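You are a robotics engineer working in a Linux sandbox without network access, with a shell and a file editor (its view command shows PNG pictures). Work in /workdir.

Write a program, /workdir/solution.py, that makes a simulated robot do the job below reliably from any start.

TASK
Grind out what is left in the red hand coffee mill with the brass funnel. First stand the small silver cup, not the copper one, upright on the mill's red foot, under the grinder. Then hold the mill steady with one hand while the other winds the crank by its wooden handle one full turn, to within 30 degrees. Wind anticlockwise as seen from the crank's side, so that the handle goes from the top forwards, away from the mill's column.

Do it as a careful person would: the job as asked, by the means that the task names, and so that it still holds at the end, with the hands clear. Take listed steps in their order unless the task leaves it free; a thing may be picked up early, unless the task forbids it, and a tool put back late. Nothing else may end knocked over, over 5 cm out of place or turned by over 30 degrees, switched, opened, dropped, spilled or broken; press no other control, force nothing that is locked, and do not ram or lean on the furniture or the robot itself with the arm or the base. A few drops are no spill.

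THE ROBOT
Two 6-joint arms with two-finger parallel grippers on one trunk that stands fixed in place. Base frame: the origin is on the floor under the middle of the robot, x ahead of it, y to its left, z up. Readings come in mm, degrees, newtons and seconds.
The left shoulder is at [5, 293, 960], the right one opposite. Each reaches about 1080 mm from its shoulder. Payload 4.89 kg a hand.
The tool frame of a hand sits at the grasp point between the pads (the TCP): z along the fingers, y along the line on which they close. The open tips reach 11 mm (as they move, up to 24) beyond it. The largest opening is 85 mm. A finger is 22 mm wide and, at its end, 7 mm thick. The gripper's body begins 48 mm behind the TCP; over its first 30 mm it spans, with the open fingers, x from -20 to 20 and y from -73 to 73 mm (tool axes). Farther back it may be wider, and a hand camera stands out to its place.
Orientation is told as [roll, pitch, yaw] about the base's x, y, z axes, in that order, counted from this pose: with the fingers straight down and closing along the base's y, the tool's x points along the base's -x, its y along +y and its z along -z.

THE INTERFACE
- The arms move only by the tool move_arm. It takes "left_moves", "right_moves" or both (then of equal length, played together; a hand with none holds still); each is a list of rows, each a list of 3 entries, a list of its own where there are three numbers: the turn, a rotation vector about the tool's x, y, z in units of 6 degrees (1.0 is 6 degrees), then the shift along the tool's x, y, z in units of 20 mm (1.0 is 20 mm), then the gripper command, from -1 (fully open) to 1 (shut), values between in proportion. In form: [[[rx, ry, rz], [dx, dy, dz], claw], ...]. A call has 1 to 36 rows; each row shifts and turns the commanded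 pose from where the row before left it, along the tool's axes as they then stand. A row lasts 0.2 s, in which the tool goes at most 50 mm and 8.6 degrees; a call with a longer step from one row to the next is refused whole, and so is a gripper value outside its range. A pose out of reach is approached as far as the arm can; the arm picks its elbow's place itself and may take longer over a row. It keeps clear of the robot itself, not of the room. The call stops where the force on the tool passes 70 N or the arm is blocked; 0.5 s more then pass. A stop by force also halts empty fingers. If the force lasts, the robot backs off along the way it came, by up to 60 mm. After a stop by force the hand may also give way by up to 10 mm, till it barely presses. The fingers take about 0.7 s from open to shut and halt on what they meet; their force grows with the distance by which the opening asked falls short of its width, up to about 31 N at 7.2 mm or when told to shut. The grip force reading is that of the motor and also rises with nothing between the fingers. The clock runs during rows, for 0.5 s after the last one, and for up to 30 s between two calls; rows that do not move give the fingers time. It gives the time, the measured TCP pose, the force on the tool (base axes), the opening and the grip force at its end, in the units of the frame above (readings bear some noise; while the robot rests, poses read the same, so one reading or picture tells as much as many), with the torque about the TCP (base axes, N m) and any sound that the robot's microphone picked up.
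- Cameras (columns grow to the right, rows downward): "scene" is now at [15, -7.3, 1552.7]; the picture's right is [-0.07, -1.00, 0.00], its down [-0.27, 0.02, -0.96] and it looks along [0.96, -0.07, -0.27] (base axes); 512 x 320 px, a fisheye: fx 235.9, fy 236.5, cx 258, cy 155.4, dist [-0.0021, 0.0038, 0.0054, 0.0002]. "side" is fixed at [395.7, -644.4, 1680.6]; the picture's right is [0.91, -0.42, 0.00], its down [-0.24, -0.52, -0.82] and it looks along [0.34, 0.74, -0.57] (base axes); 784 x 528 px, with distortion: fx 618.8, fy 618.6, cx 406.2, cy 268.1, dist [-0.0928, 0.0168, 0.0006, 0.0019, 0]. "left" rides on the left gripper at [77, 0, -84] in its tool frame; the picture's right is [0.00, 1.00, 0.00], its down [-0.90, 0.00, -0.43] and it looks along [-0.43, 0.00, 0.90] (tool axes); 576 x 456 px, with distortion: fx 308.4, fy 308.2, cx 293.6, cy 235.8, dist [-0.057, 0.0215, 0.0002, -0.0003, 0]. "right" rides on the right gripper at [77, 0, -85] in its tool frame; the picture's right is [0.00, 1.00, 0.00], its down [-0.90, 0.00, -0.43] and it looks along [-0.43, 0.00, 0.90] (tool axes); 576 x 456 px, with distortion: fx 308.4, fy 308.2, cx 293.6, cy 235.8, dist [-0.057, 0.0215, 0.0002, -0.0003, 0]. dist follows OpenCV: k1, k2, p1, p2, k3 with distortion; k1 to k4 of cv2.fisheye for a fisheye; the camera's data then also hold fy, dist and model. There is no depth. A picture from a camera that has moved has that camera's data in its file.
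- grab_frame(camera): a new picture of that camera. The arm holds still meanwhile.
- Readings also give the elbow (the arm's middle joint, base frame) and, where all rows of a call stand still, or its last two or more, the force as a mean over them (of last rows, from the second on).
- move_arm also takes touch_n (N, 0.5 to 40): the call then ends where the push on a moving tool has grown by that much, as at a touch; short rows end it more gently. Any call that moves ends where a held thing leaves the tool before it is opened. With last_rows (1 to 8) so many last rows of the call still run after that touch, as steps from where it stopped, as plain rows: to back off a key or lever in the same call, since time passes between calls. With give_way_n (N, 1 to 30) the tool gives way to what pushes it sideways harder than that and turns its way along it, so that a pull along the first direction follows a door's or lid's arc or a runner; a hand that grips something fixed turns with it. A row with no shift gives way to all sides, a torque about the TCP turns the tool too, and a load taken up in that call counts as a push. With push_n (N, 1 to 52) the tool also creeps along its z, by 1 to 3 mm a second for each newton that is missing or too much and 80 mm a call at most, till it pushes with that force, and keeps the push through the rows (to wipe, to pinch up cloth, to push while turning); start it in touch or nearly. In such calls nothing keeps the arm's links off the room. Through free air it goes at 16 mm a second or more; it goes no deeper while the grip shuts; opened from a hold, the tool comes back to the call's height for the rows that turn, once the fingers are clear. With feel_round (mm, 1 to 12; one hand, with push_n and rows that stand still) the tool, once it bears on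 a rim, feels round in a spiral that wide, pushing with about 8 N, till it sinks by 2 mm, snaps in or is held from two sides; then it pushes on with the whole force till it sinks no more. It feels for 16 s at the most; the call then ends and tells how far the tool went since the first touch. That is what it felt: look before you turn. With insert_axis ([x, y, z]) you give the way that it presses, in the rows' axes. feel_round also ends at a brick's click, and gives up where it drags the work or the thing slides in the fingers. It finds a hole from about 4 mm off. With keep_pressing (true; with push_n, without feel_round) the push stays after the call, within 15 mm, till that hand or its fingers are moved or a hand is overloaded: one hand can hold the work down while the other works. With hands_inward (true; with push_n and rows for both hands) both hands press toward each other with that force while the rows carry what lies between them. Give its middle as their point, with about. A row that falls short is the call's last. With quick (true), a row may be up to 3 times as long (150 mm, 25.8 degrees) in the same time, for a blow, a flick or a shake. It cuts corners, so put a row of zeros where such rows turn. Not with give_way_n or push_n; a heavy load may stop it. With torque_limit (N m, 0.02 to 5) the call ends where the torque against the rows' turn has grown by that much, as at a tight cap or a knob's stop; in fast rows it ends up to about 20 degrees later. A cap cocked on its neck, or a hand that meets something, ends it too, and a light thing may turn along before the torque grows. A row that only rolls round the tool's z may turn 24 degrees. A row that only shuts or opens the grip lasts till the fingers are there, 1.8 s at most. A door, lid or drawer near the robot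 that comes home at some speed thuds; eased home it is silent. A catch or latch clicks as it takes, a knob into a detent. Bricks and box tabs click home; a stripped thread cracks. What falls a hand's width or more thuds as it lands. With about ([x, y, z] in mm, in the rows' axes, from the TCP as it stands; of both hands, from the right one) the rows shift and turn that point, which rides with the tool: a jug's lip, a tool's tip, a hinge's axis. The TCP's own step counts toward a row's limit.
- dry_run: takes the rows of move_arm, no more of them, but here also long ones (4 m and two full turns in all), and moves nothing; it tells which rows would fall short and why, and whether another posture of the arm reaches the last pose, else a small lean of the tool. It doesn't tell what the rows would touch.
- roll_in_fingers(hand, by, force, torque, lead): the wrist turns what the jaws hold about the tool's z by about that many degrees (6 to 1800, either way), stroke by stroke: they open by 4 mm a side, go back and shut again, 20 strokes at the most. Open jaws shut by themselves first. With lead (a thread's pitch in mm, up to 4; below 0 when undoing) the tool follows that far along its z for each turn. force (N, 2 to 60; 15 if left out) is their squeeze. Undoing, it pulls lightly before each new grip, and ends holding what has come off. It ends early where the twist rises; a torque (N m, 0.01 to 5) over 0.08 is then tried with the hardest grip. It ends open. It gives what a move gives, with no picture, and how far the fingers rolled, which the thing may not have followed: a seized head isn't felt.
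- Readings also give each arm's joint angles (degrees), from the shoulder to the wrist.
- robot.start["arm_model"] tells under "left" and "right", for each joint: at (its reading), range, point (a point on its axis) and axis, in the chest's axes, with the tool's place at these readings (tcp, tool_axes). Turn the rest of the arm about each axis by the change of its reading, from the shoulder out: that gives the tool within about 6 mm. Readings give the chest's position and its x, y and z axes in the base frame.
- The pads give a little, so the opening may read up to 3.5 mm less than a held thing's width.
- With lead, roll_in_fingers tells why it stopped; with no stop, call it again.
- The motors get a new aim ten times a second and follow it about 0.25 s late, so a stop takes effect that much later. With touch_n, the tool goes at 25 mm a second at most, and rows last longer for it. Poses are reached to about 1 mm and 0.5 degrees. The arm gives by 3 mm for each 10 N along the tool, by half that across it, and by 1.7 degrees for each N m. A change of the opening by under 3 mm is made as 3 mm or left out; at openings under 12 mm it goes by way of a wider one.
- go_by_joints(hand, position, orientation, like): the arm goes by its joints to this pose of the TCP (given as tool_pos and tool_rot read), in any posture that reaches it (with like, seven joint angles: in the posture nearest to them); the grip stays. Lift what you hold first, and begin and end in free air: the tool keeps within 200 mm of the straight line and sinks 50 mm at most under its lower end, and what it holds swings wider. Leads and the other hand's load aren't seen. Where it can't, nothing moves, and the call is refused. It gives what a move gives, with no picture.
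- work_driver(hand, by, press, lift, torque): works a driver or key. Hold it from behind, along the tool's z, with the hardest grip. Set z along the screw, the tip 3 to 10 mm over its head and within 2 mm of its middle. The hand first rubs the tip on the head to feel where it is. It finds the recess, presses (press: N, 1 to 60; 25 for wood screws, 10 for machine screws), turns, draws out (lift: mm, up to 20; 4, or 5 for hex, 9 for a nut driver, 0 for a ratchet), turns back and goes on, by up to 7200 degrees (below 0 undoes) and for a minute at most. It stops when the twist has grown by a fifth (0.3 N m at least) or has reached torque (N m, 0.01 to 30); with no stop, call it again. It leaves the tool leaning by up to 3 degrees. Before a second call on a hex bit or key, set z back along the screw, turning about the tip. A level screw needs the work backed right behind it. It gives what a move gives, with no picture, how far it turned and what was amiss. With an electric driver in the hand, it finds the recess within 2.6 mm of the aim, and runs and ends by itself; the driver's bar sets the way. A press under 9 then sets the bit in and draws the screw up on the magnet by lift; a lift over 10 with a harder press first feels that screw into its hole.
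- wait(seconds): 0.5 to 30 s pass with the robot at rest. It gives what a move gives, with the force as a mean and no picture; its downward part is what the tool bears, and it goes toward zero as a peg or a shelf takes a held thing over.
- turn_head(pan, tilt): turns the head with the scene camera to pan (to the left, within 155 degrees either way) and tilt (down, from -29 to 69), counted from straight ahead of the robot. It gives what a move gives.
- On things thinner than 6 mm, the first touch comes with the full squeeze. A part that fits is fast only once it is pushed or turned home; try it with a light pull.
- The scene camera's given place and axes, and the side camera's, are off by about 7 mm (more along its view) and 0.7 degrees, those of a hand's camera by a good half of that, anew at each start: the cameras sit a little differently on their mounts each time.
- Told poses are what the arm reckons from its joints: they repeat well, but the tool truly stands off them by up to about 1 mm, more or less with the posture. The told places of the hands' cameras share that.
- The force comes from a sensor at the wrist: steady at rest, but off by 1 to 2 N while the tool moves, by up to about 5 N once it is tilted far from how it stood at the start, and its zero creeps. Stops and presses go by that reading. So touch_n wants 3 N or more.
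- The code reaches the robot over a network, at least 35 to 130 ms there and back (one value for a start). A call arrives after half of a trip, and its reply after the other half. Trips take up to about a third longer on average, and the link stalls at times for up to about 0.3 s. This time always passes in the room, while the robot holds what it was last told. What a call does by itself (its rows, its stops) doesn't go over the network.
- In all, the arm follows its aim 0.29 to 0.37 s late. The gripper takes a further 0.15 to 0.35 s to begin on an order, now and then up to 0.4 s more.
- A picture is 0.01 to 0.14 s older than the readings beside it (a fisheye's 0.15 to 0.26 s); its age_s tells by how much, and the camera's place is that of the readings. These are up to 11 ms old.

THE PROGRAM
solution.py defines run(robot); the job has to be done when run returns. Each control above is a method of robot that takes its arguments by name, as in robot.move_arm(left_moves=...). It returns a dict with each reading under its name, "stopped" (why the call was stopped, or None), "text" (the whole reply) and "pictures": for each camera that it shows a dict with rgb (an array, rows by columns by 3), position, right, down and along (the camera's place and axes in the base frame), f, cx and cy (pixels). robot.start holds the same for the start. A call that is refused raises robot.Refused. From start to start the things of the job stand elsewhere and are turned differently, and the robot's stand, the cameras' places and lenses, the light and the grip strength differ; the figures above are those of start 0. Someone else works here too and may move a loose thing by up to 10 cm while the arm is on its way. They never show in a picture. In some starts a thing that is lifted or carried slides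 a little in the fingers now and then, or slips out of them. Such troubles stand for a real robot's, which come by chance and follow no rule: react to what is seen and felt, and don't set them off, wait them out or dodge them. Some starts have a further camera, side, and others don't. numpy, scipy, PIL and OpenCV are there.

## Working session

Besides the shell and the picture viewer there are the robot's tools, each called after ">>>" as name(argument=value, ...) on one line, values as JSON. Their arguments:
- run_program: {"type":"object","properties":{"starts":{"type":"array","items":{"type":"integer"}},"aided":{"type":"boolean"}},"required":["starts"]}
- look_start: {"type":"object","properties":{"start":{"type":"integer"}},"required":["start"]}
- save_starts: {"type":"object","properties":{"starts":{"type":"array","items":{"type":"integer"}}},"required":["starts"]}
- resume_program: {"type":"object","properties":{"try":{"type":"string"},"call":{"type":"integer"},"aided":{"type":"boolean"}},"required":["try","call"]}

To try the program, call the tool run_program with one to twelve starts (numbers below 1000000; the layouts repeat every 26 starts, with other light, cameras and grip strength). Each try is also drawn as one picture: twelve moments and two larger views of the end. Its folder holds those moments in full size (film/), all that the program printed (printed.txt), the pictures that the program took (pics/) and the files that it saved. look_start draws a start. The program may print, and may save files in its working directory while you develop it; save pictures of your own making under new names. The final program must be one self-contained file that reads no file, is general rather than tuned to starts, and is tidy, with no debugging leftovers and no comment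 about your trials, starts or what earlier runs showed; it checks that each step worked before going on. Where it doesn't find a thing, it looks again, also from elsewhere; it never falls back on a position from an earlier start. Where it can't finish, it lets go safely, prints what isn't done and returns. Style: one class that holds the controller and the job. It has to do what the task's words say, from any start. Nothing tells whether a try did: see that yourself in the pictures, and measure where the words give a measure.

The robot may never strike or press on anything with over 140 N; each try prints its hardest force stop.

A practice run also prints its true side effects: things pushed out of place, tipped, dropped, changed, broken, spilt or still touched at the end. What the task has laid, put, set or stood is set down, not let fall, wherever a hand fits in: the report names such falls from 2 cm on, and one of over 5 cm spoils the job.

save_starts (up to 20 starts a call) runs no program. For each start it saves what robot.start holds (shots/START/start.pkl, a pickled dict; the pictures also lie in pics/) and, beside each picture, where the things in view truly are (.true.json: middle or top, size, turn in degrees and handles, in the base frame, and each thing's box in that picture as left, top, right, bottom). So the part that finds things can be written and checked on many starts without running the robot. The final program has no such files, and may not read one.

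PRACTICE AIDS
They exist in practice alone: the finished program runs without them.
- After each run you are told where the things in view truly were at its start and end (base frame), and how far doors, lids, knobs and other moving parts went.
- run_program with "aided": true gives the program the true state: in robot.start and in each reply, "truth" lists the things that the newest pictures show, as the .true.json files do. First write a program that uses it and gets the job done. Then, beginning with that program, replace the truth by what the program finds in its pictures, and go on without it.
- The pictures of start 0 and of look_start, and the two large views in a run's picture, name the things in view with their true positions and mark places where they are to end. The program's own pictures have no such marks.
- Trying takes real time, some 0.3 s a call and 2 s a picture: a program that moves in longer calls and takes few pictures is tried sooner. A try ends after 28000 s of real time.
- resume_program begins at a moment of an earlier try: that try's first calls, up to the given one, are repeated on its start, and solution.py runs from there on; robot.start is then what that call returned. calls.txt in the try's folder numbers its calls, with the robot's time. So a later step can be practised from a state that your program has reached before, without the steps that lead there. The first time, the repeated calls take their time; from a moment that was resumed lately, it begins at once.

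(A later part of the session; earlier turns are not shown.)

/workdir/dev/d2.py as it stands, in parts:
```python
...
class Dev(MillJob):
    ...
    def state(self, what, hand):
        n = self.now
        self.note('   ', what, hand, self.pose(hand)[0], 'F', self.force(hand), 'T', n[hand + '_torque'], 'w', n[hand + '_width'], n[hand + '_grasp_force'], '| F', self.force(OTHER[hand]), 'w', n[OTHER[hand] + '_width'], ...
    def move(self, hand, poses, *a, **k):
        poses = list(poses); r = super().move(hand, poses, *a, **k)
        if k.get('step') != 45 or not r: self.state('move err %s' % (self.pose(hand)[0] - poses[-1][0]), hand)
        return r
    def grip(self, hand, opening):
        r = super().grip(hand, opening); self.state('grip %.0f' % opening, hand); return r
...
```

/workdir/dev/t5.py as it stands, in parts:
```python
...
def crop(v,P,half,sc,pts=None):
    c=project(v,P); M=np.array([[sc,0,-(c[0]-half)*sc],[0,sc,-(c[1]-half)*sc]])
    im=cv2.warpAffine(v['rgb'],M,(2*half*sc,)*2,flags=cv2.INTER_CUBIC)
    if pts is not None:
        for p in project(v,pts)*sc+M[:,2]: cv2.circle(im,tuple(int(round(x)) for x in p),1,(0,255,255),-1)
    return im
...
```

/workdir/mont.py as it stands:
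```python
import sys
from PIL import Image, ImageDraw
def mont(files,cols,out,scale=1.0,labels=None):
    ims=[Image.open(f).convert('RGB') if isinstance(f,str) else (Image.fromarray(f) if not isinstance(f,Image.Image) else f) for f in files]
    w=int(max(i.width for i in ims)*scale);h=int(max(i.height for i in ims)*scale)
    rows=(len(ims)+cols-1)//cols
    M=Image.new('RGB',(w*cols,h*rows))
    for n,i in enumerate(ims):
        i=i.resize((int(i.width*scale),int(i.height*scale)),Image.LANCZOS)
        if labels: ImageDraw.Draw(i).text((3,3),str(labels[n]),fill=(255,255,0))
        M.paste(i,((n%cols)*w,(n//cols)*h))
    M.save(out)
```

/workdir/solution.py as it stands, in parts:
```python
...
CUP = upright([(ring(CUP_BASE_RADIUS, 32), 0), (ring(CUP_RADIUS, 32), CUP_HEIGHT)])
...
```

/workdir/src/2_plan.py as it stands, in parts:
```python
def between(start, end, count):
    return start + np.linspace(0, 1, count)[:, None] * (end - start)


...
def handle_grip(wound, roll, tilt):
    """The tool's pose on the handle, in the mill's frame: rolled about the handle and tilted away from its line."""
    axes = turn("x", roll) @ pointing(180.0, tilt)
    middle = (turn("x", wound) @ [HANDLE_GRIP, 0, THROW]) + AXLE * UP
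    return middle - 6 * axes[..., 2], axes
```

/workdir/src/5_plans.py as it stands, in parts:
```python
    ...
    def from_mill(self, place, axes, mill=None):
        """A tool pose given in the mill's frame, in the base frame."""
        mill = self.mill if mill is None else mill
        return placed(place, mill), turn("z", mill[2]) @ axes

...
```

```bash
cd /workdir; sed -n '/centre_cup/,$p' runs/012_start12/log.txt | cut -c1-200
```

```text
97.9 > centre_cup
97.9 > park right
100.5     grip 34 left [ 657.2   -6.4 1026.2] F [-0.1  0.9 -1.3] T [-0.13, -0.16, -0.1] w 33.6 0.1 | F [0.  0.1 0.9] w 85.2 
106.0     move err [-0.6 -1.3 -0.4] left [722.9 -60.3 969.2] F [-1.   1.1 -1.5] T [-0.16, -0.25, -0.04] w 34.1 0.0 | F [-0.3 -0.4  0.3] w 85.2 
106.0 > release left
106.9     grip 34 left [722.8 -60.1 969.1] F [-1.2  1.1 -1.6] T [-0.18, -0.29, -0.03] w 34.1 0.1 | F [-0.1 -0.2  0.6] w 85.2 
109.8     move err [0.3 0.1 0.1] left [ 663.4   -6.7 1029.2] F [-0.3  0.9 -2.3] T [-0.2, -0.25, -0.09] w 34.1 0.0 | F [ 0.3 -0.2  0.4] w 85.2 
111.6     grip 85 left [ 663.6   -6.8 1029.5] F [-0.3  0.5 -2.4] T [-0.18, -0.27, -0.07] w 85.2 0.2 | F [-0.1 -0.1  0.5] w 85.2 
111.6 look 14 left
111.6 cup [(np.float32(0.26), array([ 653.1, -245. ,  975. ])), (np.float32(0.42), array([762.7, -96.7, 989. ]))]
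111.6 > grind
111.6 86 left hold [-39. -44. 273.] az135 p65 w4 | * 0-60(psi-150 b0) 60-180(psi-150 b30) 180-255(psi150 b30) 255-360(psi135 b15) *
111.6 > park right
115.5 > approach left
117.0     grip 30 left [ 663.6   -6.7 1029.5] F [-0.1  0.5 -2.2] T [-0.16, -0.24, -0.08] w 30.5 0.0 | F [ 0.  -0.3  0.3] w 85.2 
123.2 look 15 left
123.2 look 16 scene
123.2 mill [ 1.  -0.7  0.5] 0.66
126.7     move err [-0.2  0.5  0. ] left [ 803.   -50.3 1188.2] F [ 0.1  1.1 -1.1] T [-0.17, -0.06, -0.07] w 30.5 0.1 | F [ 0.  -0.4  0.6] w 85.2 
128.2     grip 0 left [ 799.5  -53.5 1188.3] F [-8.7 -3.6 -1. ] T [-0.59, 0.19, -0.1] w 6.7 22.4 | F [ 0.1 -0.3  0.3] w 85.2 
129.3     move err [-1.7 -2.3  0.1] left [ 799.5  -53.5 1188.3] F [-4.5 -3.3 -1.3] T [-0.51, 0.34, -0.14] w 6.7 22.7 | F [-0.1 -0.4  0.6] w 85.2 
130.4     move err [-0.9 -1.5  0.1] left [ 799.4  -53.6 1188.3] F [-1.6 -2.2 -0.9] T [-0.51, 0.24, -0.12] w 6.7 23.3 | F [ 0.1 -0.5  0.6] w 85.2 
131.6     move err [-0.6 -0.8  0.1] left [ 799.4  -53.6 1188.3] F [ 1.7 -1.2 -0.5] T [-0.5, 0.21, -0.1] w 6.7 22.9 | F [-0.1 -0.3  0.6] w 85.2 
132.7     move err [-0.9 -0.4  0.1] left [ 799.4  -53.6 1188.4] F [-3.   0.1 -1.1] T [-0.37, 0.3, -0.11] w 6.7 22.7 | F [-0.2 -0.2  0.3] w 85.2 
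134.7     move err [-0.3 -0.2  0.1] left [ 799.4  -53.6 1188.4] F [-0.3  2.  -1.4] T [-0.53, 0.16, -0.06] w 6.7 22.8 | F [ 0.3 -0.2  0.4] w 85.2 
134.7 > release right
134.7 > approach right
136.1     grip 56 right [ 385.3 -368.  1320.5] F [0.  0.2 0.5] T [-0.02, 0.01, -0.01] w 55.9 0.0 | F [-0.3  2.  -0.9] w 6.7 
144.7 look 17 right
144.7 look 18 scene
144.7 mill [ 4.5 -0.8 -1.4] 0.71
148.2     move err [-0.3  0.2 -0.3] right [ 633.1  -92.1 1146.7] F [-1.9 -3.5  4.3] T [-0.09, 0.62, 0.52] w 55.9 0.1 | F [-0.9  2.7 -0.9] w 6.7 
149.1     grip 56 right [ 633.   -92.1 1146.8] F [-2.2 -3.6  4.1] T [-0.09, 0.59, 0.53] w 55.9 0.2 | F [-1.3  2.6 -1.1] w 6.7 
150.0     move err [0.8 0.1 0.3] right [ 634.2  -92.2 1147.3] F [-1.6 -3.2  3.9] T [-0.09, 0.55, 0.47] w 55.9 0.0 | F [-1.1  2.8 -1. ] w 6.7 
150.0 > stroke right
151.8     grip 0 right [ 634.3  -92.4 1147.6] F [ 1.1 -1.3  5.9] T [-0.04, 0.55, 0.49] w 22.1 22.1 | F [-0.6  2.  -1.6] w 6.7 
152.9     move err [-0.4 -0.6 -0.1] right [ 634.3  -92.4 1147.6] F [-2.  -3.8  4.3] T [-0.07, 0.71, 0.82] w 22.1 22.2 | F [-0.8  2.6 -1.6] w 6.7 
154.2     move err [ 0.6 -0.5  0.2] right [ 634.4  -73.3 1144.6] F [ 0.6 -4.9  6. ] T [-0.14, 0.63, 0.63] w 22.1 22.9 | F [-1.3  2.5 -1.4] w 6.7 
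155.5     move err [ 0.1 -0.6  0.1] right [ 634.2  -55.4 1137.1] F [ 3.  -5.2  5.2] T [-0.11, 0.45, 0.53] w 22.1 22.4 | F [-1.7  2.8 -1.4] w 6.7 
156.8     move err [ 0. -1. -0.] right [ 634.4  -40.2 1125. ] F [ 1.1 -3.6  5.2] T [-0.11, 0.38, 0.47] w 22.1 22.7 | F [-1.4  2.6 -1.3] w 6.7 
158.2     move err [-0.1 -0.9 -0.2] right [ 634.5  -28.2 1109.3] F [ 0.1 -3.7  6. ] T [-0.2, 0.71, 0.55] w 22.1 23.2 | F [-1.7  2.4 -1.3] w 6.7 
159.7     grip 56 right [ 633.4  -28.  1109.2] F [-1.5 -3.6  4.5] T [-0.1, 0.64, 0.54] w 56.4 0.0 | F [-1.3  2.9 -1.6] w 6.7 
161.8     move err [-0.  -0.2  0. ] right [ 635.3  -30.5 1109.5] F [-2.5 -3.2  4.1] T [-0.36, 0.49, 0.24] w 56.4 0.1 | F [-1.5  3.2 -1.7] w 6.7 
161.8 > stroke right
163.5     grip 0 right [ 635.5  -30.5 1109.4] F [-1.9 -3.1  4.3] T [-0.3, 0.34, 0.22] w 22.1 22.7 | F [-1.3  3.  -1.5] w 6.7 
164.8     move err [-0.1 -0.2 -0.1] right [ 635.4  -22.9 1092.1] F [-3.2 -4.7  4.5] T [-0.3, 0.32, 0.26] w 22.1 23.4 | F [-1.3  3.  -1.7] w 6.7 
166.2     move err [-0.  -0.   0.3] right [ 635.5  -19.9 1073.8] F [-2.9 -5.4  4.4] T [-0.13, 0.3, 0.22] w 22.1 22.1 | F [-2.   3.7 -1. ] w 6.7 
167.5     move err [-0.1 -0.1  0.4] right [ 635.4  -22.1 1055.1] F [-2.9 -2.9  3.8] T [0.08, 0.28, 0.27] w 22.1 23.0 | F [-2.1  3.3 -1. ] w 6.7 
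168.8     move err [-0.1  0.1  0.6] right [ 635.3  -28.7 1037.7] F [-2.3 -1.9  3.6] T [0.06, 0.28, 0.25] w 22.1 23.2 | F [-2.1  3.2 -1. ] w 6.7 
170.2     move err [0.3 0.6 0. ] right [ 635.5  -39.4 1021.9] F [-2.2 -0.3  3.2] T [0.08, 0.23, 0.5] w 22.1 23.2 | F [-2.1  3.3 -0.9] w 6.7 
171.6     move err [ 0.5  0.7 -0.1] right [ 635.4  -54.1 1009.9] F [-2.8  0.9  3.1] T [0.11, 0.36, 0.57] w 22.1 22.8 | F [-2.1  3.4 -0.9] w 6.7 
172.9     move err [ 0.6  1.3 -0.4] right [ 635.2  -70.8 1002.1] F [-1.8  1.6  3.1] T [0.09, 0.52, 0.55] w 22.1 23.0 | F [-2.6  3.1 -0.7] w 6.7 
174.2     move err [ 0.8  1.4 -1. ] right [635.1 -89.4 998.6] F [-1.5  0.  -0.9] T [0.14, 0.56, 0.44] w 22.1 22.8 | F [-3.   3.5 -1.1] w 6.7 
175.5     grip 56 right [ 634.7  -89.8 1000.6] F [-0.7 -2.7  2.9] T [0.19, 0.32, 0.37] w 56.4 0.0 | F [-2.2  3.5 -1. ] w 6.7 
178.9     move err [ 0.2 -0.9 -0.2] right [634.4 -94.7 999.4] F [-1.9 -2.3  3.8] T [-0.04, 0.33, 0.22] w 56.4 0.0 | F [-2.2  3.5 -0.8] w 6.7 
178.9 > stroke right
180.6     grip 0 right [634.4 -94.6 999.6] F [-1.3 -3.3  3.3] T [0.1, 0.05, 0.47] w 22.1 22.4 | F [-0.6  3.3 -1.3] w 6.7 
181.9     move err [ 0.3  0.4 -0.4] right [ 634.2 -112.1 1002.1] F [ 0.6 -2.1  0.6] T [0.13, 0.3, 0.22] w 22.1 22.8 | F [-1.8  3.6 -0.9] w 6.7 
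183.3     move err [ 0.4  0.5 -1. ] right [ 634.  -129.3 1009. ] F [-0.5 -3.6 -2.5] T [0.13, 0.34, 0.41] w 22.1 22.9 | F [-2.7  4.  -0.7] w 6.7 
184.6     move err [ 0.5 -0.3 -1.1] right [ 633.8 -144.8 1020.8] F [-0.2 -3.2 -2.9] T [0.04, 0.38, 0.22] w 22.1 22.5 | F [-3.   3.9 -0.9] w 6.7 
185.9     move err [ 0.4 -0.8 -0.8] right [ 633.5 -156.5 1036.3] F [ 1.8 -4.8 -3.2] T [0.06, 0.46, 0.35] w 22.1 22.4 | F [-3.1  4.  -0.9] w 6.7 
187.2     move err [ 0.7 -1.  -0.6] right [ 633.7 -163.6 1054.1] F [ 2.7 -3.5 -0.8] T [0.14, 0.45, 0.4] w 22.1 23.2 | F [-3.   4.  -0.7] w 6.7 
189.6     grip 56 right [ 633.7 -163.5 1054.1] F [-0.5 -2.5  2.1] T [0.15, 0.27, 0.32] w 56.4 0.1 | F [-0.8  3.  -0.9] w 6.7 
191.7     move err [-2.3  0.7  1.7] right [ 630.1 -163.2 1055.6] F [-1.2 -3.1  3.4] T [0.1, 0.44, 0.47] w 56.4 0.1 | F [-1.   3.4 -0.9] w 6.7 
191.7 > stroke right
193.2     grip 0 right [ 630.3 -163.4 1055. ] F [-1.8 -3.8  3.8] T [0.12, 0.57, 0.44] w 22.1 22.5 | F [-2.1  4.1 -1.1] w 6.7 
194.6     move err [-1.8  0.6 -0.6] right [ 630.5 -165.5 1072.5] F [-10.6  -3.7   1.8] T [0.16, 0.52, 0.5] w 22.1 22.2 | F [-0.9  3.4 -0.8] w 6.7 
195.9     move err [-1.9  0.6 -1.1] right [ 630.5 -162.7 1091.1] F [-10.2  -2.8   1.3] T [0.11, 0.56, 0.44] w 22.1 22.9 | F [-0.5  3.4 -0.8] w 6.7 
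197.2     move err [-2.   0.5 -1.3] right [ 630.5 -155.2 1108.6] F [-11.1  -5.3  -0.7] T [-0.1, 0.56, 0.47] w 22.1 22.9 | F [-0.7  3.9 -0.9] w 6.7 
198.5     move err [-1.8  0.6 -1.2] right [ 630.9 -143.1 1123.8] F [-10.4  -4.9   0.2] T [-0.07, 0.48, 0.42] w 22.1 22.5 | F [-0.8  4.2 -0.7] w 6.7 
199.9     move err [-2.   1.2 -1.3] right [ 631.  -127.1 1135.2] F [-11.5  -5.   -0.6] T [-0.09, 0.71, 0.5] w 22.1 23.3 | F [ 0.4  2.5 -1.4] w 6.7 
201.2     move err [-2.   0.6 -1.8] right [ 631.3 -109.7 1141.9] F [-10.7  -4.5  -0.1] T [-0.04, 0.68, 0.48] w 22.1 22.9 | F [ 2.5  2.  -2.1] w 6.7 
202.5     move err [-1.7  0.9 -1.9] right [ 632.   -90.3 1144. ] F [-11.3  -5.9  -0.1] T [-0.11, 0.76, 0.46] w 22.1 22.9 | F [ 2.8  1.8 -0.9] w 6.7 
204.2     grip 56 right [ 632.1  -90.2 1143.9] F [-1.  -4.6  4.3] T [-0.11, 0.65, 0.67] w 56.4 0.0 | F [ 1.2  2.4 -1. ] w 6.7 
205.2     move err [ 3.7 -0.7  1.7] right [ 637.4  -91.9 1147.6] F [-1.  -4.4  4.1] T [-0.13, 0.6, 0.64] w 56.4 0.0 | F [ 0.9  2.7 -0.8] w 6.7 
205.2 > release right
206.1     grip 56 right [ 637.3  -91.9 1147.7] F [-1.  -4.1  4. ] T [-0.13, 0.59, 0.6] w 56.4 0.0 | F [ 0.8  2.5 -1. ] w 6.7 
208.0     move err [0.1 0.2 0.1] right [ 574.9  -78.7 1135.5] F [-0.4 -4.   4.2] T [-0.1, 0.6, 0.57] w 56.4 0.1 | F [ 0.8  2.7 -1.3] w 6.7 
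208.0 > release left
210.3     grip 30 left [ 799.5  -53.2 1188.9] F [-0.1  0.9 -0.7] T [-0.12, -0.07, -0.04] w 30.5 0.0 | F [-0.6 -4.   4.3] w 56.4 
212.2     move err [ 0.1 -0.5 -0.3] left [ 780.5  -33.8 1247.5] F [ 0.3  1.1 -0.6] T [-0.15, 0.0, -0.08] w 30.5 0.1 | F [-0.5 -4.2  4.2] w 56.4 
212.2 > park left
218.8 > park right
232.2 end
```

View /workdir/runs/012_start12/film.png

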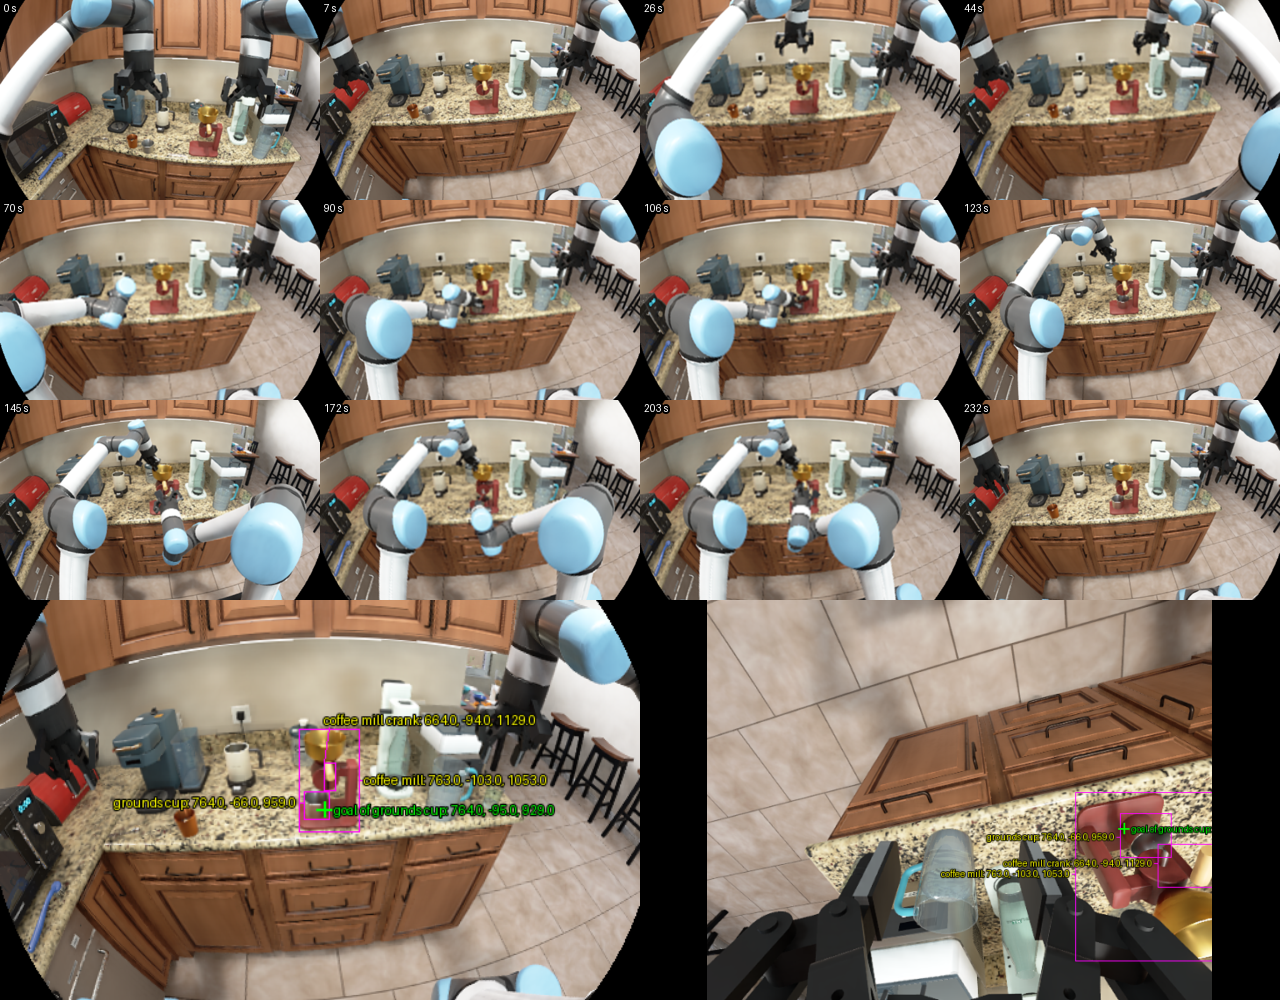

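```bash
cd /workdir; rm -f v/a.png; ls runs/012_start12/film; python -c "
from mont import mont
import glob
from PIL import Image
f=sorted(glob.glob('runs/012_start12/pics/*.png'))
print(f[-6:])
g=sorted(glob.glob('runs/012_start12/film/*'))
ims=[Image.open(x) for x in f[-5:]]
ims=[i if i.width>520 else i.crop((200,100,330,200)).resize((576,456),Image.LANCZOS) for i in ims]
for x in g[6:12]:
    i=Image.open(x); print(x,i.size); k=i.width/512; ims.append(i.crop((200*k,100*k,330*k,200*k)).resize((576,456),Image.LANCZOS))
mont(ims,4,'v/a.png',scale=0.66)"
```

```text
00_0s.png
01_7s.png
02_26s.png
03_44s.png
04_70s.png
05_90s.png
06_106s.png
07_123s.png
08_145s.png
09_172s.png
10_203s.png
11_232s.png
['runs/012_start12/pics/061_left.png', 'runs/012_start12/pics/071_left.png', 'runs/012_start12/pics/077_left.png', 'runs/012_start12/pics/078_scene.png', 'runs/012_start12/pics/091_right.png', 'runs/012_start12/pics/092_scene.png']
runs/012_start12/film/06_106s.png (640, 400)
runs/012_start12/film/07_123s.png (640, 400)
runs/012_start12/film/08_145s.png (640, 400)
runs/012_start12/film/09_172s.png (640, 400)
runs/012_start12/film/10_203s.png (640, 400)
runs/012_start12/film/11_232s.png (640, 400)
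```

View /workdir/v/a.png

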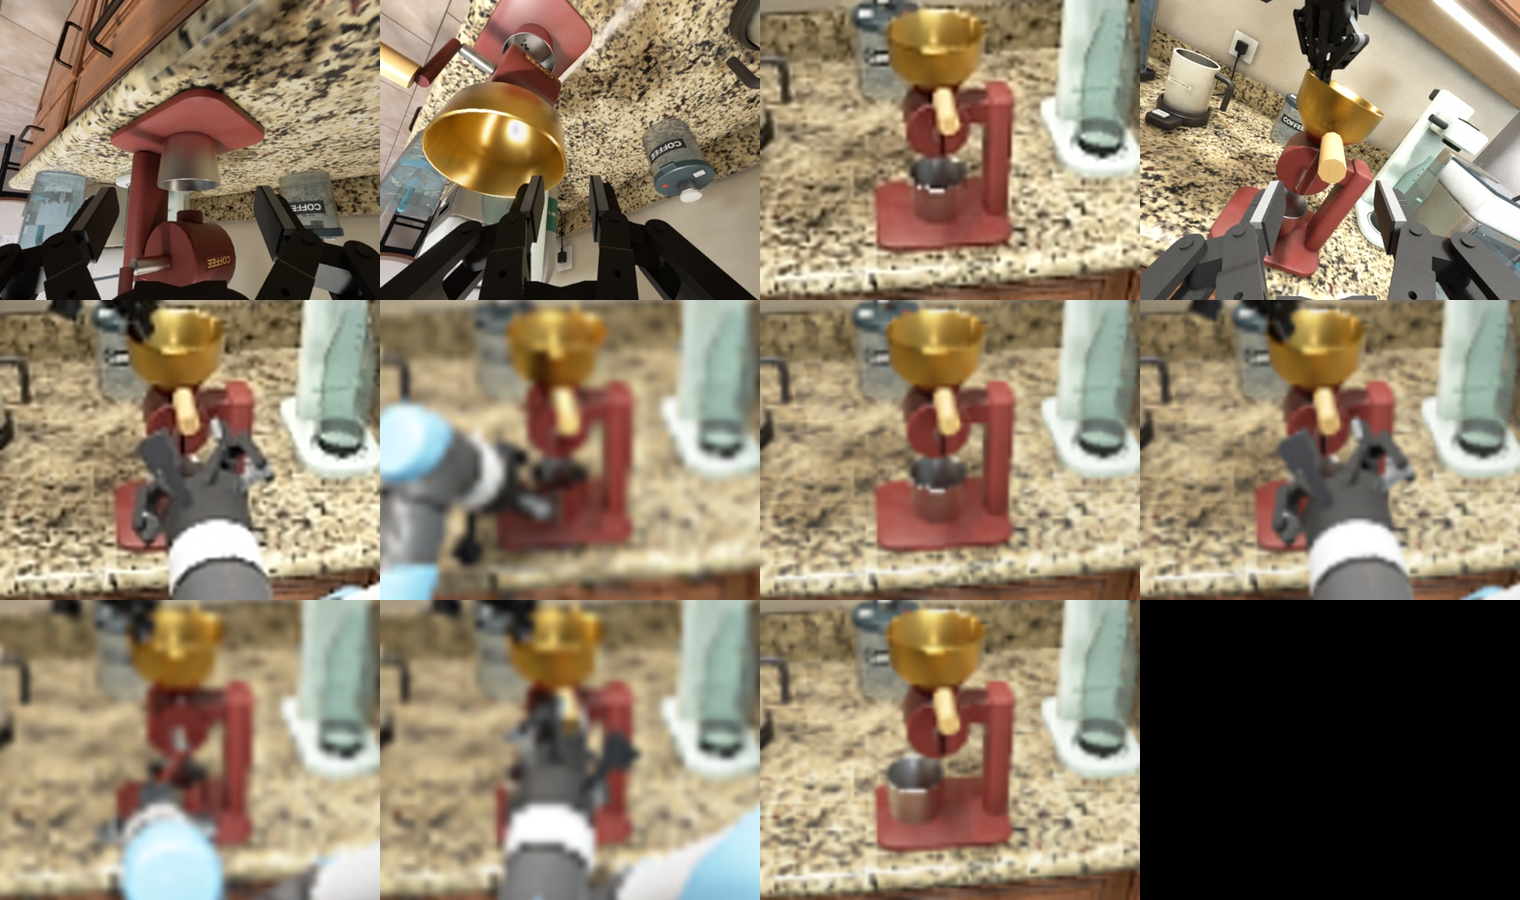

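```bash
cd /workdir; python - <<'E'
p='/workdir/dev/d2.py'; s=open(p).read()
s=s.replace("""n['stopped'] or '')
""","""(n['stopped'] or '')[:90], self.truth())
    def truth(self):
        T = {t['name']: t for t in self.now.get('truth') or []}; out = ''
        if 'grounds cup' in T: t = T['grounds cup']; out += f" CUP {t['centre']} {t['yaw']} {t['tilt']}"
        if 'coffee mill' in T: t = T['coffee mill']; out += f" MILL {t['centre']} {t['yaw']} {t['tilt']}"
        if 'coffee mill crank' in T: out += f" CR {T['coffee mill crank']['now']}"
        return out
""")
open(p,'w').write(s)
E
cat src/*.py dev/d2.py > solution.py
```

```text
(no output)
```

>>> run_program(starts=[12], aided=true)

```text
start 12: the program ran to its end; ended at 229 s after 120 calls; force stops 0; side effects: none; picture: runs/013_start12/film.png
truly, at the start (base frame, mm): grounds cup middle [698.0, 244.0, 945.0], turned 152.0 degrees; coffee mill foot top [763.0, -95.0, 929.0], turned 180.0 degrees; coffee mill middle [763.0, -103.0, 1053.0], turned 180.0 degrees; coffee mill crank middle [664.0, -95.0, 1129.0], turned to -0.0 degrees (shut 0.0, open 360.0)
truly, at the end (base frame, mm): grounds cup middle [765.0, -96.0, 959.0], turned 68.0 degrees; coffee mill foot top [763.0, -95.0, 929.0], turned 180.0 degrees; coffee mill middle [763.0, -103.0, 1053.0], turned 180.0 degrees; coffee mill crank middle [664.0, -95.0, 1129.0], turned to 359.5 degrees (shut 0.0, open 360.0)
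truly, parts that move: coffee mill crank turns from 0 (shut) to 360 (open) degrees: -0 at the start, -0 to 359.5 on the way, 359.5 at the end; brewer lid turns from 0 (shut) to 95 (open) degrees: -0 at the start, -0 to -0 on the way, -0 at the end; fizz button slides from 0 (shut) to 2 (open) mm: -0 at the start, -0 to -0 on the way, -0 at the end; soda maker head slides from 0 (shut) to 41 (open) mm: 0.7 at the start, 0.7 to 0.7 on the way, 0.7 at the end; ice maker lid turns from 0 (shut) to 92 (open) degrees: -0 at the start, -0 to -0 on the way, -0 at the end; frother button slides from 0 (shut) to 2 (open) mm: -0 at the start, -0 to -0 on the way, -0 at the end; pod cabinet drawer slides from 0 (shut) to 420 (open) mm: 0 at the start, 0 to 0 on the way, 0 at the end; tea cabinet top drawer slides from 0 (shut) to 420 (open) mm: 0 at the start, 0 to 0 on the way, 0 at the end
```

```bash
cd /workdir; sed -n '/> grind/,$p' runs/013_start12/log.txt | sed -E 's/ T \[[^]]*\]//; s/ \| F.* CUP/ CUP/; s/move err \[[^]]*\]/mv/; s/ +/ /g' | cut -c1-170
```

```text
111.5 > grind
111.5 86 left hold [-26. -53. 273.] az150 p65 w4 | * 0-60(psi-150 b0) 60-180(psi-150 b30) 180-255(psi150 b30) 255-360(psi135 b15) *
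111.5 > park right
115.4 > approach left
117.1 grip 30 left [ 663.9 -7.2 1030.2] F [-0.7 0. -2.7] w 30.5 0.2 CUP [765.0, -97.0, 959.0] 68.0 0 MILL [763.0, -103.0, 1053.0] 180.0 0 CR 0.0
122.5 look 15 left
122.5 look 16 scene
122.5 mill [1.2 0.4 0.9] 0.73
125.9 mv left [ 790.4 -41.6 1187.3] F [-0.3 0.4 -0.4] w 30.5 0.2 CUP [765.0, -97.0, 959.0] 68.0 0 MILL [763.0, -103.0, 1053.0] 180.0 0 CR 0.0
127.5 grip 0 left [ 787.6 -46. 1187.5] F [-4.8 -7.2 -0.7] w 6.0 22.6 CUP [765.0, -97.0, 959.0] 68.0 0 MILL [763.0, -103.0, 1053.0] 180.0 0 CR -0.0
128.7 mv left [ 787.6 -46. 1187.5] F [-4.9 -3. -0.5] w 6.0 22.8 CUP [765.0, -97.0, 959.0] 68.0 0 MILL [763.0, -103.0, 1053.0] 180.0 0 CR -0.0
129.8 mv left [ 787.6 -46. 1187.5] F [-1.2 -2.1 -0.8] w 6.0 22.4 CUP [765.0, -97.0, 959.0] 68.0 0 MILL [763.0, -103.0, 1053.0] 180.0 0 CR -0.0
131.0 mv left [ 787.6 -46. 1187.6] F [-1.5 -1.9 -0.8] w 6.0 22.7 CUP [765.0, -97.0, 959.0] 68.0 0 MILL [763.0, -103.0, 1053.0] 180.0 0 CR -0.0
132.1 mv left [ 787.5 -46. 1187.5] F [-2.8 0. -0.8] w 6.0 22.5 CUP [765.0, -97.0, 959.0] 68.0 0 MILL [763.0, -103.0, 1053.0] 180.0 0 CR -0.0
133.2 mv left [ 787.6 -46. 1187.6] F [-0.5 -1.4 0.3] w 6.0 22.2 CUP [765.0, -97.0, 959.0] 68.0 0 MILL [763.0, -103.0, 1053.0] 180.0 0 CR -0.0
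133.2 > release right
133.2 > approach right
134.6 grip 56 right [ 384. -368.5 1319.6] F [-0.3 -0.4 1.1] w 55.9 0.1 CUP [765.0, -97.0, 959.0] 68.0 0 MILL [763.0, -103.0, 1053.0] 180.0 0 CR -0.0
143.2 look 17 right
143.2 look 18 scene
143.2 mill [ 3.8 0. -1.5] 0.72
146.7 mv right [ 633.3 -92.5 1145.9] F [-1.9 -3.4 4.1] w 55.9 0.1 CUP [765.0, -97.0, 959.0] 68.0 0 MILL [763.0, -103.0, 1053.0] 180.0 0 CR -0.0
147.6 grip 56 right [ 633.2 -92.4 1145.9] F [-1.7 -3.2 4.1] w 55.9 0.0 CUP [765.0, -97.0, 959.0] 68.0 0 MILL [763.0, -103.0, 1053.0] 180.0 0 CR -0.0
148.6 mv right [ 633.1 -92.6 1147.3] F [-1.5 -3.4 3.5] w 56.4 0.0 CUP [765.0, -97.0, 959.0] 68.0 0 MILL [763.0, -103.0, 1053.0] 180.0 0 CR -0.0
148.6 > stroke right
150.4 grip 0 right [ 633. -91.9 1147.6] F [-1.8 -3.9 5.5] w 22.1 23.0 CUP [765.0, -97.0, 959.0] 68.0 0 MILL [763.0, -103.0, 1053.0] 180.0 0 CR 1.1
151.7 mv right [ 633.2 -72.5 1144.5] F [-4. -5.3 5.8] w 22.1 22.7 CUP [765.0, -97.0, 959.0] 68.0 0 MILL [763.0, -103.0, 1053.0] 180.0 0 CR 15.8
153.0 mv right [ 633.4 -54.3 1136.8] F [-4.8 -5. 5.1] w 22.1 22.8 CUP [765.0, -97.0, 959.0] 68.0 0 MILL [763.0, -103.0, 1053.0] 180.0 0 CR 30.8
154.3 mv right [ 633.7 -39.4 1124.9] F [-5.9 -4.9 4.7] w 22.1 22.4 CUP [765.0, -97.0, 959.0] 68.0 0 MILL [763.0, -103.0, 1053.0] 180.0 0 CR 45.0
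155.7 mv right [ 633.8 -27.6 1109.4] F [-7.4 -5.4 5.8] w 22.1 22.9 CUP [765.0, -97.0, 959.0] 68.0 0 MILL [763.0, -103.0, 1053.0] 180.0 0 CR 59.9
157.6 grip 56 right [ 633.8 -27.6 1109.2] F [-1.5 -3.6 4.5] w 56.4 0.0 CUP [765.0, -97.0, 959.0] 68.0 0 MILL [763.0, -103.0, 1053.0] 180.0 0 CR 60.2
159.7 mv right [ 636.6 -29.9 1109.7] F [-2.6 -2.9 4.2] w 56.4 0.0 CUP [765.0, -97.0, 959.0] 68.0 0 MILL [763.0, -103.0, 1053.0] 180.0 0 CR 60.2
159.7 > stroke right
161.3 grip 0 right [ 636.4 -30.1 1109.8] F [-0.7 -2.3 4.4] w 22.1 23.0 CUP [765.0, -96.0, 959.0] 68.0 0 MILL [763.0, -103.0, 1053.0] 180.0 0 CR 59.5
162.6 mv right [ 636.7 -22.4 1092.1] F [ 1.2 -2.6 4.5] w 22.1 22.4 CUP [765.0, -96.0, 959.0] 68.0 0 MILL [763.0, -103.0, 1053.0] 180.0 0 CR 74.3
163.9 mv right [ 636.6 -19.8 1073.3] F [ 1. -2.2 4.2] w 22.1 22.3 CUP [765.0, -96.0, 959.0] 68.0 0 MILL [763.0, -103.0, 1053.0] 180.0 0 CR 89.0
165.2 mv right [ 636.6 -21.5 1054.6] F [-1.8 -2.6 3.7] w 22.1 22.5 CUP [765.0, -96.0, 959.0] 68.0 0 MILL [763.0, -103.0, 1053.0] 180.0 0 CR 103.6
166.6 mv right [ 636.5 -28.2 1036.6] F [-1.2 -1.5 3.3] w 22.1 23.0 CUP [765.0, -96.0, 959.0] 68.0 0 MILL [763.0, -103.0, 1053.0] 180.0 0 CR 118.3
167.9 mv right [ 636.4 -39.1 1021.9] F [-1.8 -0.5 3.5] w 22.1 22.6 CUP [765.0, -96.0, 959.0] 68.0 0 MILL [763.0, -103.0, 1053.0] 180.0 0 CR 132.7
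169.2 mv right [ 636.3 -53.8 1009.9] F [0.7 2.4 3. ] w 22.1 23.1 CUP [765.0, -96.0, 959.0] 68.0 0 MILL [763.0, -103.0, 1053.0] 180.0 0 CR 147.6
170.6 mv right [ 636.1 -71.1 1001.3] F [1.4 0.9 2.1] w 22.1 22.7 CUP [765.0, -96.0, 959.0] 68.0 0 MILL [763.0, -103.0, 1053.0] 180.0 0 CR 162.5
171.9 mv right [636. -89.7 998.1] F [ 0.9 -0.5 -0.5] w 22.1 22.6 CUP [765.0, -96.0, 959.0] 68.0 0 MILL [763.0, -103.0, 1053.0] 180.0 0 CR 177.1
173.3 grip 56 right [ 634.8 -90.6 1001.2] F [-0.6 -2.2 2.4] w 56.4 0.1 CUP [765.0, -96.0, 959.0] 68.0 0 MILL [763.0, -103.0, 1053.0] 180.0 0 CR 178.0
176.6 mv right [633.9 -94.2 999.2] F [-2. -2. 3.5] w 56.4 0.1 CUP [765.0, -96.0, 959.0] 68.0 0 MILL [763.0, -103.0, 1053.0] 180.0 0 CR 178.0
176.6 > stroke right
178.3 grip 0 right [633.8 -94.3 999.5] F [-2. -2.3 4.5] w 22.1 22.4 CUP [765.0, -96.0, 959.0] 68.0 0 MILL [763.0, -103.0, 1053.0] 180.0 0 CR 178.9
179.6 mv right [ 633.8 -112. 1002.1] F [-3.5 -0.9 1.7] w 22.1 22.7 CUP [765.0, -96.0, 959.0] 68.0 0 MILL [763.0, -103.0, 1053.0] 180.0 0 CR 193.3
181.0 mv right [ 633.5 -129.4 1009. ] F [-1.7 -1.4 -0.8] w 22.1 22.2 CUP [765.0, -96.0, 959.0] 68.0 0 MILL [763.0, -103.0, 1053.0] 180.0 0 CR 208.1
182.3 mv right [ 633.7 -144.7 1020.8] F [-3.2 -2.3 -2.5] w 22.1 22.6 CUP [765.0, -96.0, 959.0] 68.0 0 MILL [763.0, -103.0, 1053.0] 180.0 0 CR 223.5
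183.6 mv right [ 633.5 -156.2 1036.1] F [-0.3 -2.1 -2.3] w 22.1 22.6 CUP [765.0, -96.0, 959.0] 68.0 0 MILL [763.0, -103.0, 1053.0] 180.0 0 CR 238.8
184.9 mv right [ 633.4 -163.6 1053.7] F [-0.2 -4.3 -1.6] w 22.1 22.4 CUP [765.0, -96.0, 959.0] 68.0 0 MILL [763.0, -103.0, 1053.0] 180.0 0 CR 254.1
187.3 grip 56 right [ 633.3 -163.6 1053.8] F [-0.4 -2.5 2.3] w 56.4 0.1 CUP [765.0, -96.0, 959.0] 68.0 0 MILL [763.0, -103.0, 1053.0] 180.0 0 CR 254.0
189.4 mv right [ 632. -163.2 1055.1] F [-0.8 -3.2 3.3] w 56.4 0.0 CUP [765.0, -96.0, 959.0] 68.0 0 MILL [763.0, -103.0, 1053.0] 180.0 0 CR 254.0
189.4 > stroke right
191.0 grip 0 right [ 632. -163.4 1055. ] F [-1.2 -3.6 3.3] w 22.1 22.9 CUP [765.0, -96.0, 959.0] 68.0 0 MILL [763.0, -103.0, 1053.0] 180.0 0 CR 253.8
192.3 mv right [ 632.2 -165.3 1072.2] F [-4. -0.4 1.5] w 22.1 22.8 CUP [765.0, -96.0, 959.0] 68.0 0 MILL [763.0, -103.0, 1053.0] 180.0 0 CR 267.6
193.6 mv right [ 631.8 -162.7 1090.8] F [-4. -2.3 1.6] w 22.1 22.5 CUP [765.0, -96.0, 959.0] 68.0 0 MILL [763.0, -103.0, 1053.0] 180.0 0 CR 282.7
194.9 mv right [ 632.3 -155.4 1108.6] F [-4.2 -3.7 -1.8] w 22.1 22.9 CUP [765.0, -96.0, 959.0] 68.0 0 MILL [763.0, -103.0, 1053.0] 180.0 0 CR 298.0
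196.4 mv right [ 632.4 -143.5 1123.6] F [-4.4 -4.5 -0.1] w 22.1 22.8 CUP [765.0, -96.0, 959.0] 68.0 0 MILL [763.0, -103.0, 1053.0] 180.0 0 CR 313.6
197.7 mv right [ 632.4 -128. 1134.7] F [-6. -4.4 -2.2] w 22.1 22.9 CUP [765.0, -96.0, 959.0] 68.0 0 MILL [763.0, -103.0, 1053.0] 180.0 0 CR 328.8
199.0 mv right [ 632.7 -110.3 1141.7] F [-6.2 -5. -2.8] w 22.1 22.4 CUP [765.0, -96.0, 959.0] 68.0 0 MILL [763.0, -103.0, 1053.0] 180.0 0 CR 344.0
200.3 mv right [ 632.8 -91.3 1143.6] F [-8.1 -6.5 -2.3] w 22.1 22.8 CUP [765.0, -96.0, 959.0] 68.0 0 MILL [763.0, -103.0, 1053.0] 180.0 0 CR 359.4
202.1 grip 56 right [ 632.7 -91.3 1143.6] F [-1. -4.4 4.2] w 56.4 0.1 CUP [765.0, -96.0, 959.0] 68.0 0 MILL [763.0, -103.0, 1053.0] 180.0 0 CR 359.5
203.0 mv right [ 635.5 -90.5 1147.8] F [-1.6 -4.7 3.6] w 56.4 0.1 CUP [765.0, -96.0, 959.0] 68.0 0 MILL [763.0, -103.0, 1053.0] 180.0 0 CR 359.5
203.0 > release right
203.9 grip 56 right [ 635.5 -90.5 1147.7] F [-1.3 -4.5 3.8] w 56.4 0.0 CUP [765.0, -96.0, 959.0] 68.0 0 MILL [763.0, -103.0, 1053.0] 180.0 0 CR 359.5
205.8 mv right [ 573.4 -78. 1136.7] F [-0.7 -3.9 4.3] w 56.4 0.1 CUP [765.0, -96.0, 959.0] 68.0 0 MILL [763.0, -103.0, 1053.0] 180.0 0 CR 359.5
205.8 > release left
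207.2 grip 30 left [ 787.6 -44.7 1187.4] F [-0.4 0.4 -1. ] w 30.0 0.1 CUP [765.0, -96.0, 959.0] 68.0 0 MILL [763.0, -103.0, 1053.0] 180.0 0 CR 359.5
209.1 mv left [ 764.1 -30.9 1245.6] F [ 0.3 1. -1.3] w 30.0 0.1 CUP [765.0, -96.0, 959.0] 68.0 0 MILL [763.0, -103.0, 1053.0] 180.0 0 CR 359.5
209.1 > park left
215.0 > park right
228.7 end
```

```bash
cd /workdir; sed -n '88,135p' runs/012_start12/calls.txt | cut -c1-150; cat > solution.py <<'E'
def run(robot):
    r = robot.grab_frame(camera='side')
    for t in r['truth']:
        if 'cup' in t['name'] or 'mill' in t['name']: print(t['name'], t['centre'], t.get('yaw'), t.get('tilt'), t.get('now'))
E
```

```text
88 167.5 s move_arm
89 168.8 s move_arm
90 170.2 s move_arm
91 171.6 s move_arm
92 172.9 s move_arm
93 174.2 s move_arm
94 175.5 s move_arm
95 178.9 s move_arm
96 180.6 s move_arm
97 181.9 s move_arm
98 183.3 s move_arm
99 184.6 s move_arm
100 185.9 s move_arm
101 187.2 s move_arm
102 189.6 s move_arm
103 191.7 s move_arm
104 193.2 s move_arm
105 194.6 s move_arm
106 195.9 s move_arm
107 197.2 s move_arm
108 198.5 s move_arm
109 199.9 s move_arm
110 201.2 s move_arm
111 202.5 s move_arm
112 204.2 s move_arm
113 205.2 s move_arm
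114 206.1 s move_arm
115 208.0 s move_arm
116 210.3 s move_arm
117 212.2 s move_arm
118 218.8 s move_arm
119 224.3 s move_arm
120 227.3 s move_arm
121 232.2 s move_arm
```

>>> resume_program(try="012_start12", call=117, aided=true)

```text
start 12: the program crashed; ended at 212 s after 1 calls; force stops 0; side effects: none; picture: runs/014_start12/film.png
truly, at the start (base frame, mm): grounds cup middle [698.0, 244.0, 945.0], turned 152.0 degrees; coffee mill foot top [763.0, -95.0, 929.0], turned 180.0 degrees; coffee mill middle [763.0, -103.0, 1053.0], turned 180.0 degrees; coffee mill crank middle [664.0, -95.0, 1129.0], turned to -0.0 degrees (shut 0.0, open 360.0)
truly, at the end (base frame, mm): grounds cup middle [764.0, -66.0, 959.0], turned 68.0 degrees; coffee mill foot top [764.0, -95.0, 929.0], turned 179.0 degrees; coffee mill middle [763.0, -103.0, 1053.0], turned 179.0 degrees; coffee mill crank middle [664.0, -94.0, 1129.0], turned to 359.5 degrees (shut 0.0, open 360.0); fizz button middle [885.0, -370.0, 1254.0], slid to -0.0 (shut 0.0, open 2.0); soda maker head middle [895.0, -369.0, 1226.0], slid to 0.7 (shut 0.0, open 41.0); canister vent button middle [1130.0, -12.0, 1068.0], slid to -0.0 (shut 0.0, open 2.0); frother jug middle [1000.0, 185.0, 1005.0], turned -90.0 degrees; canister pump middle [1158.0, -50.0, 1082.0], slid to -0.0 (shut 0.0, open 22.0); carbonating bottle middle [885.0, -370.0, 1045.0], turned -90.0 degrees; vacuum canister lid middle [1149.0, -50.0, 1054.0], turned to -0.0 degrees (shut 0.0, open 100.0); frother button middle [922.0, 215.0, 941.0], slid to -0.0 (shut 0.0, open 2.0); soda maker middle [935.0, -370.0, 1105.0], turned -90.0 degrees
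truly, parts that move: coffee mill crank turns from 0 (shut) to 360 (open) degrees: -0 at the start, -0 to 359.5 on the way, 359.5 at the end; brewer lid turns from 0 (shut) to 95 (open) degrees: -0 at the start, -0 to -0 on the way, -0 at the end; fizz button slides from 0 (shut) to 2 (open) mm: -0 at the start, -0 to -0 on the way, -0 at the end; soda maker head slides from 0 (shut) to 41 (open) mm: 0.7 at the start, 0.7 to 0.7 on the way, 0.7 at the end; ice maker lid turns from 0 (shut) to 92 (open) degrees: -0 at the start, -0 to -0 on the way, -0 at the end; frother button slides from 0 (shut) to 2 (open) mm: -0 at the start, -0 to -0 on the way, -0 at the end; pod cabinet drawer slides from 0 (shut) to 420 (open) mm: 0 at the start, 0 to 0 on the way, 0 at the end; tea cabinet top drawer slides from 0 (shut) to 420 (open) mm: 0 at the start, 0 to 0 on the way, 0 at the end
grounds cup [764.0, -66.0, 959.0] 68.0 0 None
Traceback (most recent call last):
  File "solution.py", line 4, in run
    if 'cup' in t['name'] or 'mill' in t['name']: print(t['name'], t['centre'], t.get('yaw'), t.get('tilt'), t.get('now'))
                                                                   ~^^^^^^^^^^
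KeyError: 'centre'
```

```bash
cd /workdir; grep stock runs/012_start12/log.txt; cat src/*.py dev/d2.py > solution.py; cat >> solution.py <<'E'
def run(robot):
    job = Dev(robot); job.mill = np.array([763.3, -94.6, 178.9]); job.opening = dict(left=0., right=0.)
    job.now = dict(job.now, truth=robot.grab_frame(camera='side')['truth']); job.state('start', 'right')
    st = [np.array([w, w + 135, 15.]) for w in np.arange(255., 361, 15)]
    for a, b in zip(st, st[1:]):
        job.move('right', [job.from_mill(*handle_grip(*s)) for s in between(a, b, 4)[1:]], loaded=True)
    for i in range(3):
        job.now = robot.wait(seconds=2); job.state('wait', 'right')
    job.grip('right', 56); job.grip('left', 30)
E
```

```text
0.0 > take_stock
54.9 stock [763.4 -94.5 179. ] [698.  244.7 915. ] 0.0 [650.  -79.7 915. ] -0.1701750950296086
```

>>> resume_program(try="012_start12", call=104, aided=true)

```text
start 12: the program ran to its end; ended at 215 s after 13 calls; force stops 0; side effects: none; picture: runs/015_start12/film.png
truly, at the start (base frame, mm): grounds cup middle [698.0, 244.0, 945.0], turned 152.0 degrees; coffee mill foot top [763.0, -95.0, 929.0], turned 180.0 degrees; coffee mill middle [763.0, -103.0, 1053.0], turned 180.0 degrees; coffee mill crank middle [664.0, -95.0, 1129.0], turned to -0.0 degrees (shut 0.0, open 360.0)
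truly, at the end (base frame, mm): grounds cup middle [765.0, -66.0, 959.0], turned 68.0 degrees; coffee mill foot top [764.0, -95.0, 929.0], turned 179.0 degrees; coffee mill middle [764.0, -103.0, 1053.0], turned 179.0 degrees; coffee mill crank middle [664.0, -94.0, 1129.0], turned to 359.9 degrees (shut 0.0, open 360.0); soda maker head middle [895.0, -369.0, 1226.0], slid to 0.7 (shut 0.0, open 41.0); fizz button middle [885.0, -370.0, 1254.0], slid to -0.0 (shut 0.0, open 2.0); canister vent button middle [1130.0, -12.0, 1068.0], slid to -0.0 (shut 0.0, open 2.0); carbonating bottle middle [885.0, -370.0, 1045.0], turned -90.0 degrees; canister pump middle [1158.0, -50.0, 1082.0], slid to -0.0 (shut 0.0, open 22.0); vacuum canister lid middle [1149.0, -50.0, 1054.0], turned to -0.0 degrees (shut 0.0, open 100.0); frother jug middle [1000.0, 185.0, 1005.0], turned -90.0 degrees; soda maker middle [935.0, -370.0, 1105.0], turned -90.0 degrees; frother button middle [922.0, 215.0, 941.0], slid to -0.0 (shut 0.0, open 2.0); milk frother base middle [980.0, 210.0, 933.0], turned -90.0 degrees; vacuum canister middle [1155.0, -50.0, 981.0], turned -90.0 degrees; tea cabinet top drawer middle [876.0, -100.0, 778.0], slid to 0.0 (shut 0.0, open 420.0)
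truly, parts that move: coffee mill crank turns from 0 (shut) to 360 (open) degrees: -0 at the start, -0 to 359.9 on the way, 359.9 at the end; brewer lid turns from 0 (shut) to 95 (open) degrees: -0 at the start, -0 to -0 on the way, -0 at the end; fizz button slides from 0 (shut) to 2 (open) mm: -0 at the start, -0 to -0 on the way, -0 at the end; soda maker head slides from 0 (shut) to 41 (open) mm: 0.7 at the start, 0.7 to 0.7 on the way, 0.7 at the end; ice maker lid turns from 0 (shut) to 92 (open) degrees: -0 at the start, -0 to -0 on the way, -0 at the end; frother button slides from 0 (shut) to 2 (open) mm: -0 at the start, -0 to -0 on the way, -0 at the end; pod cabinet drawer slides from 0 (shut) to 420 (open) mm: 0 at the start, 0 to 0 on the way, 0 at the end; tea cabinet top drawer slides from 0 (shut) to 420 (open) mm: 0 at the start, 0 to 0 on the way, 0 at the end
```

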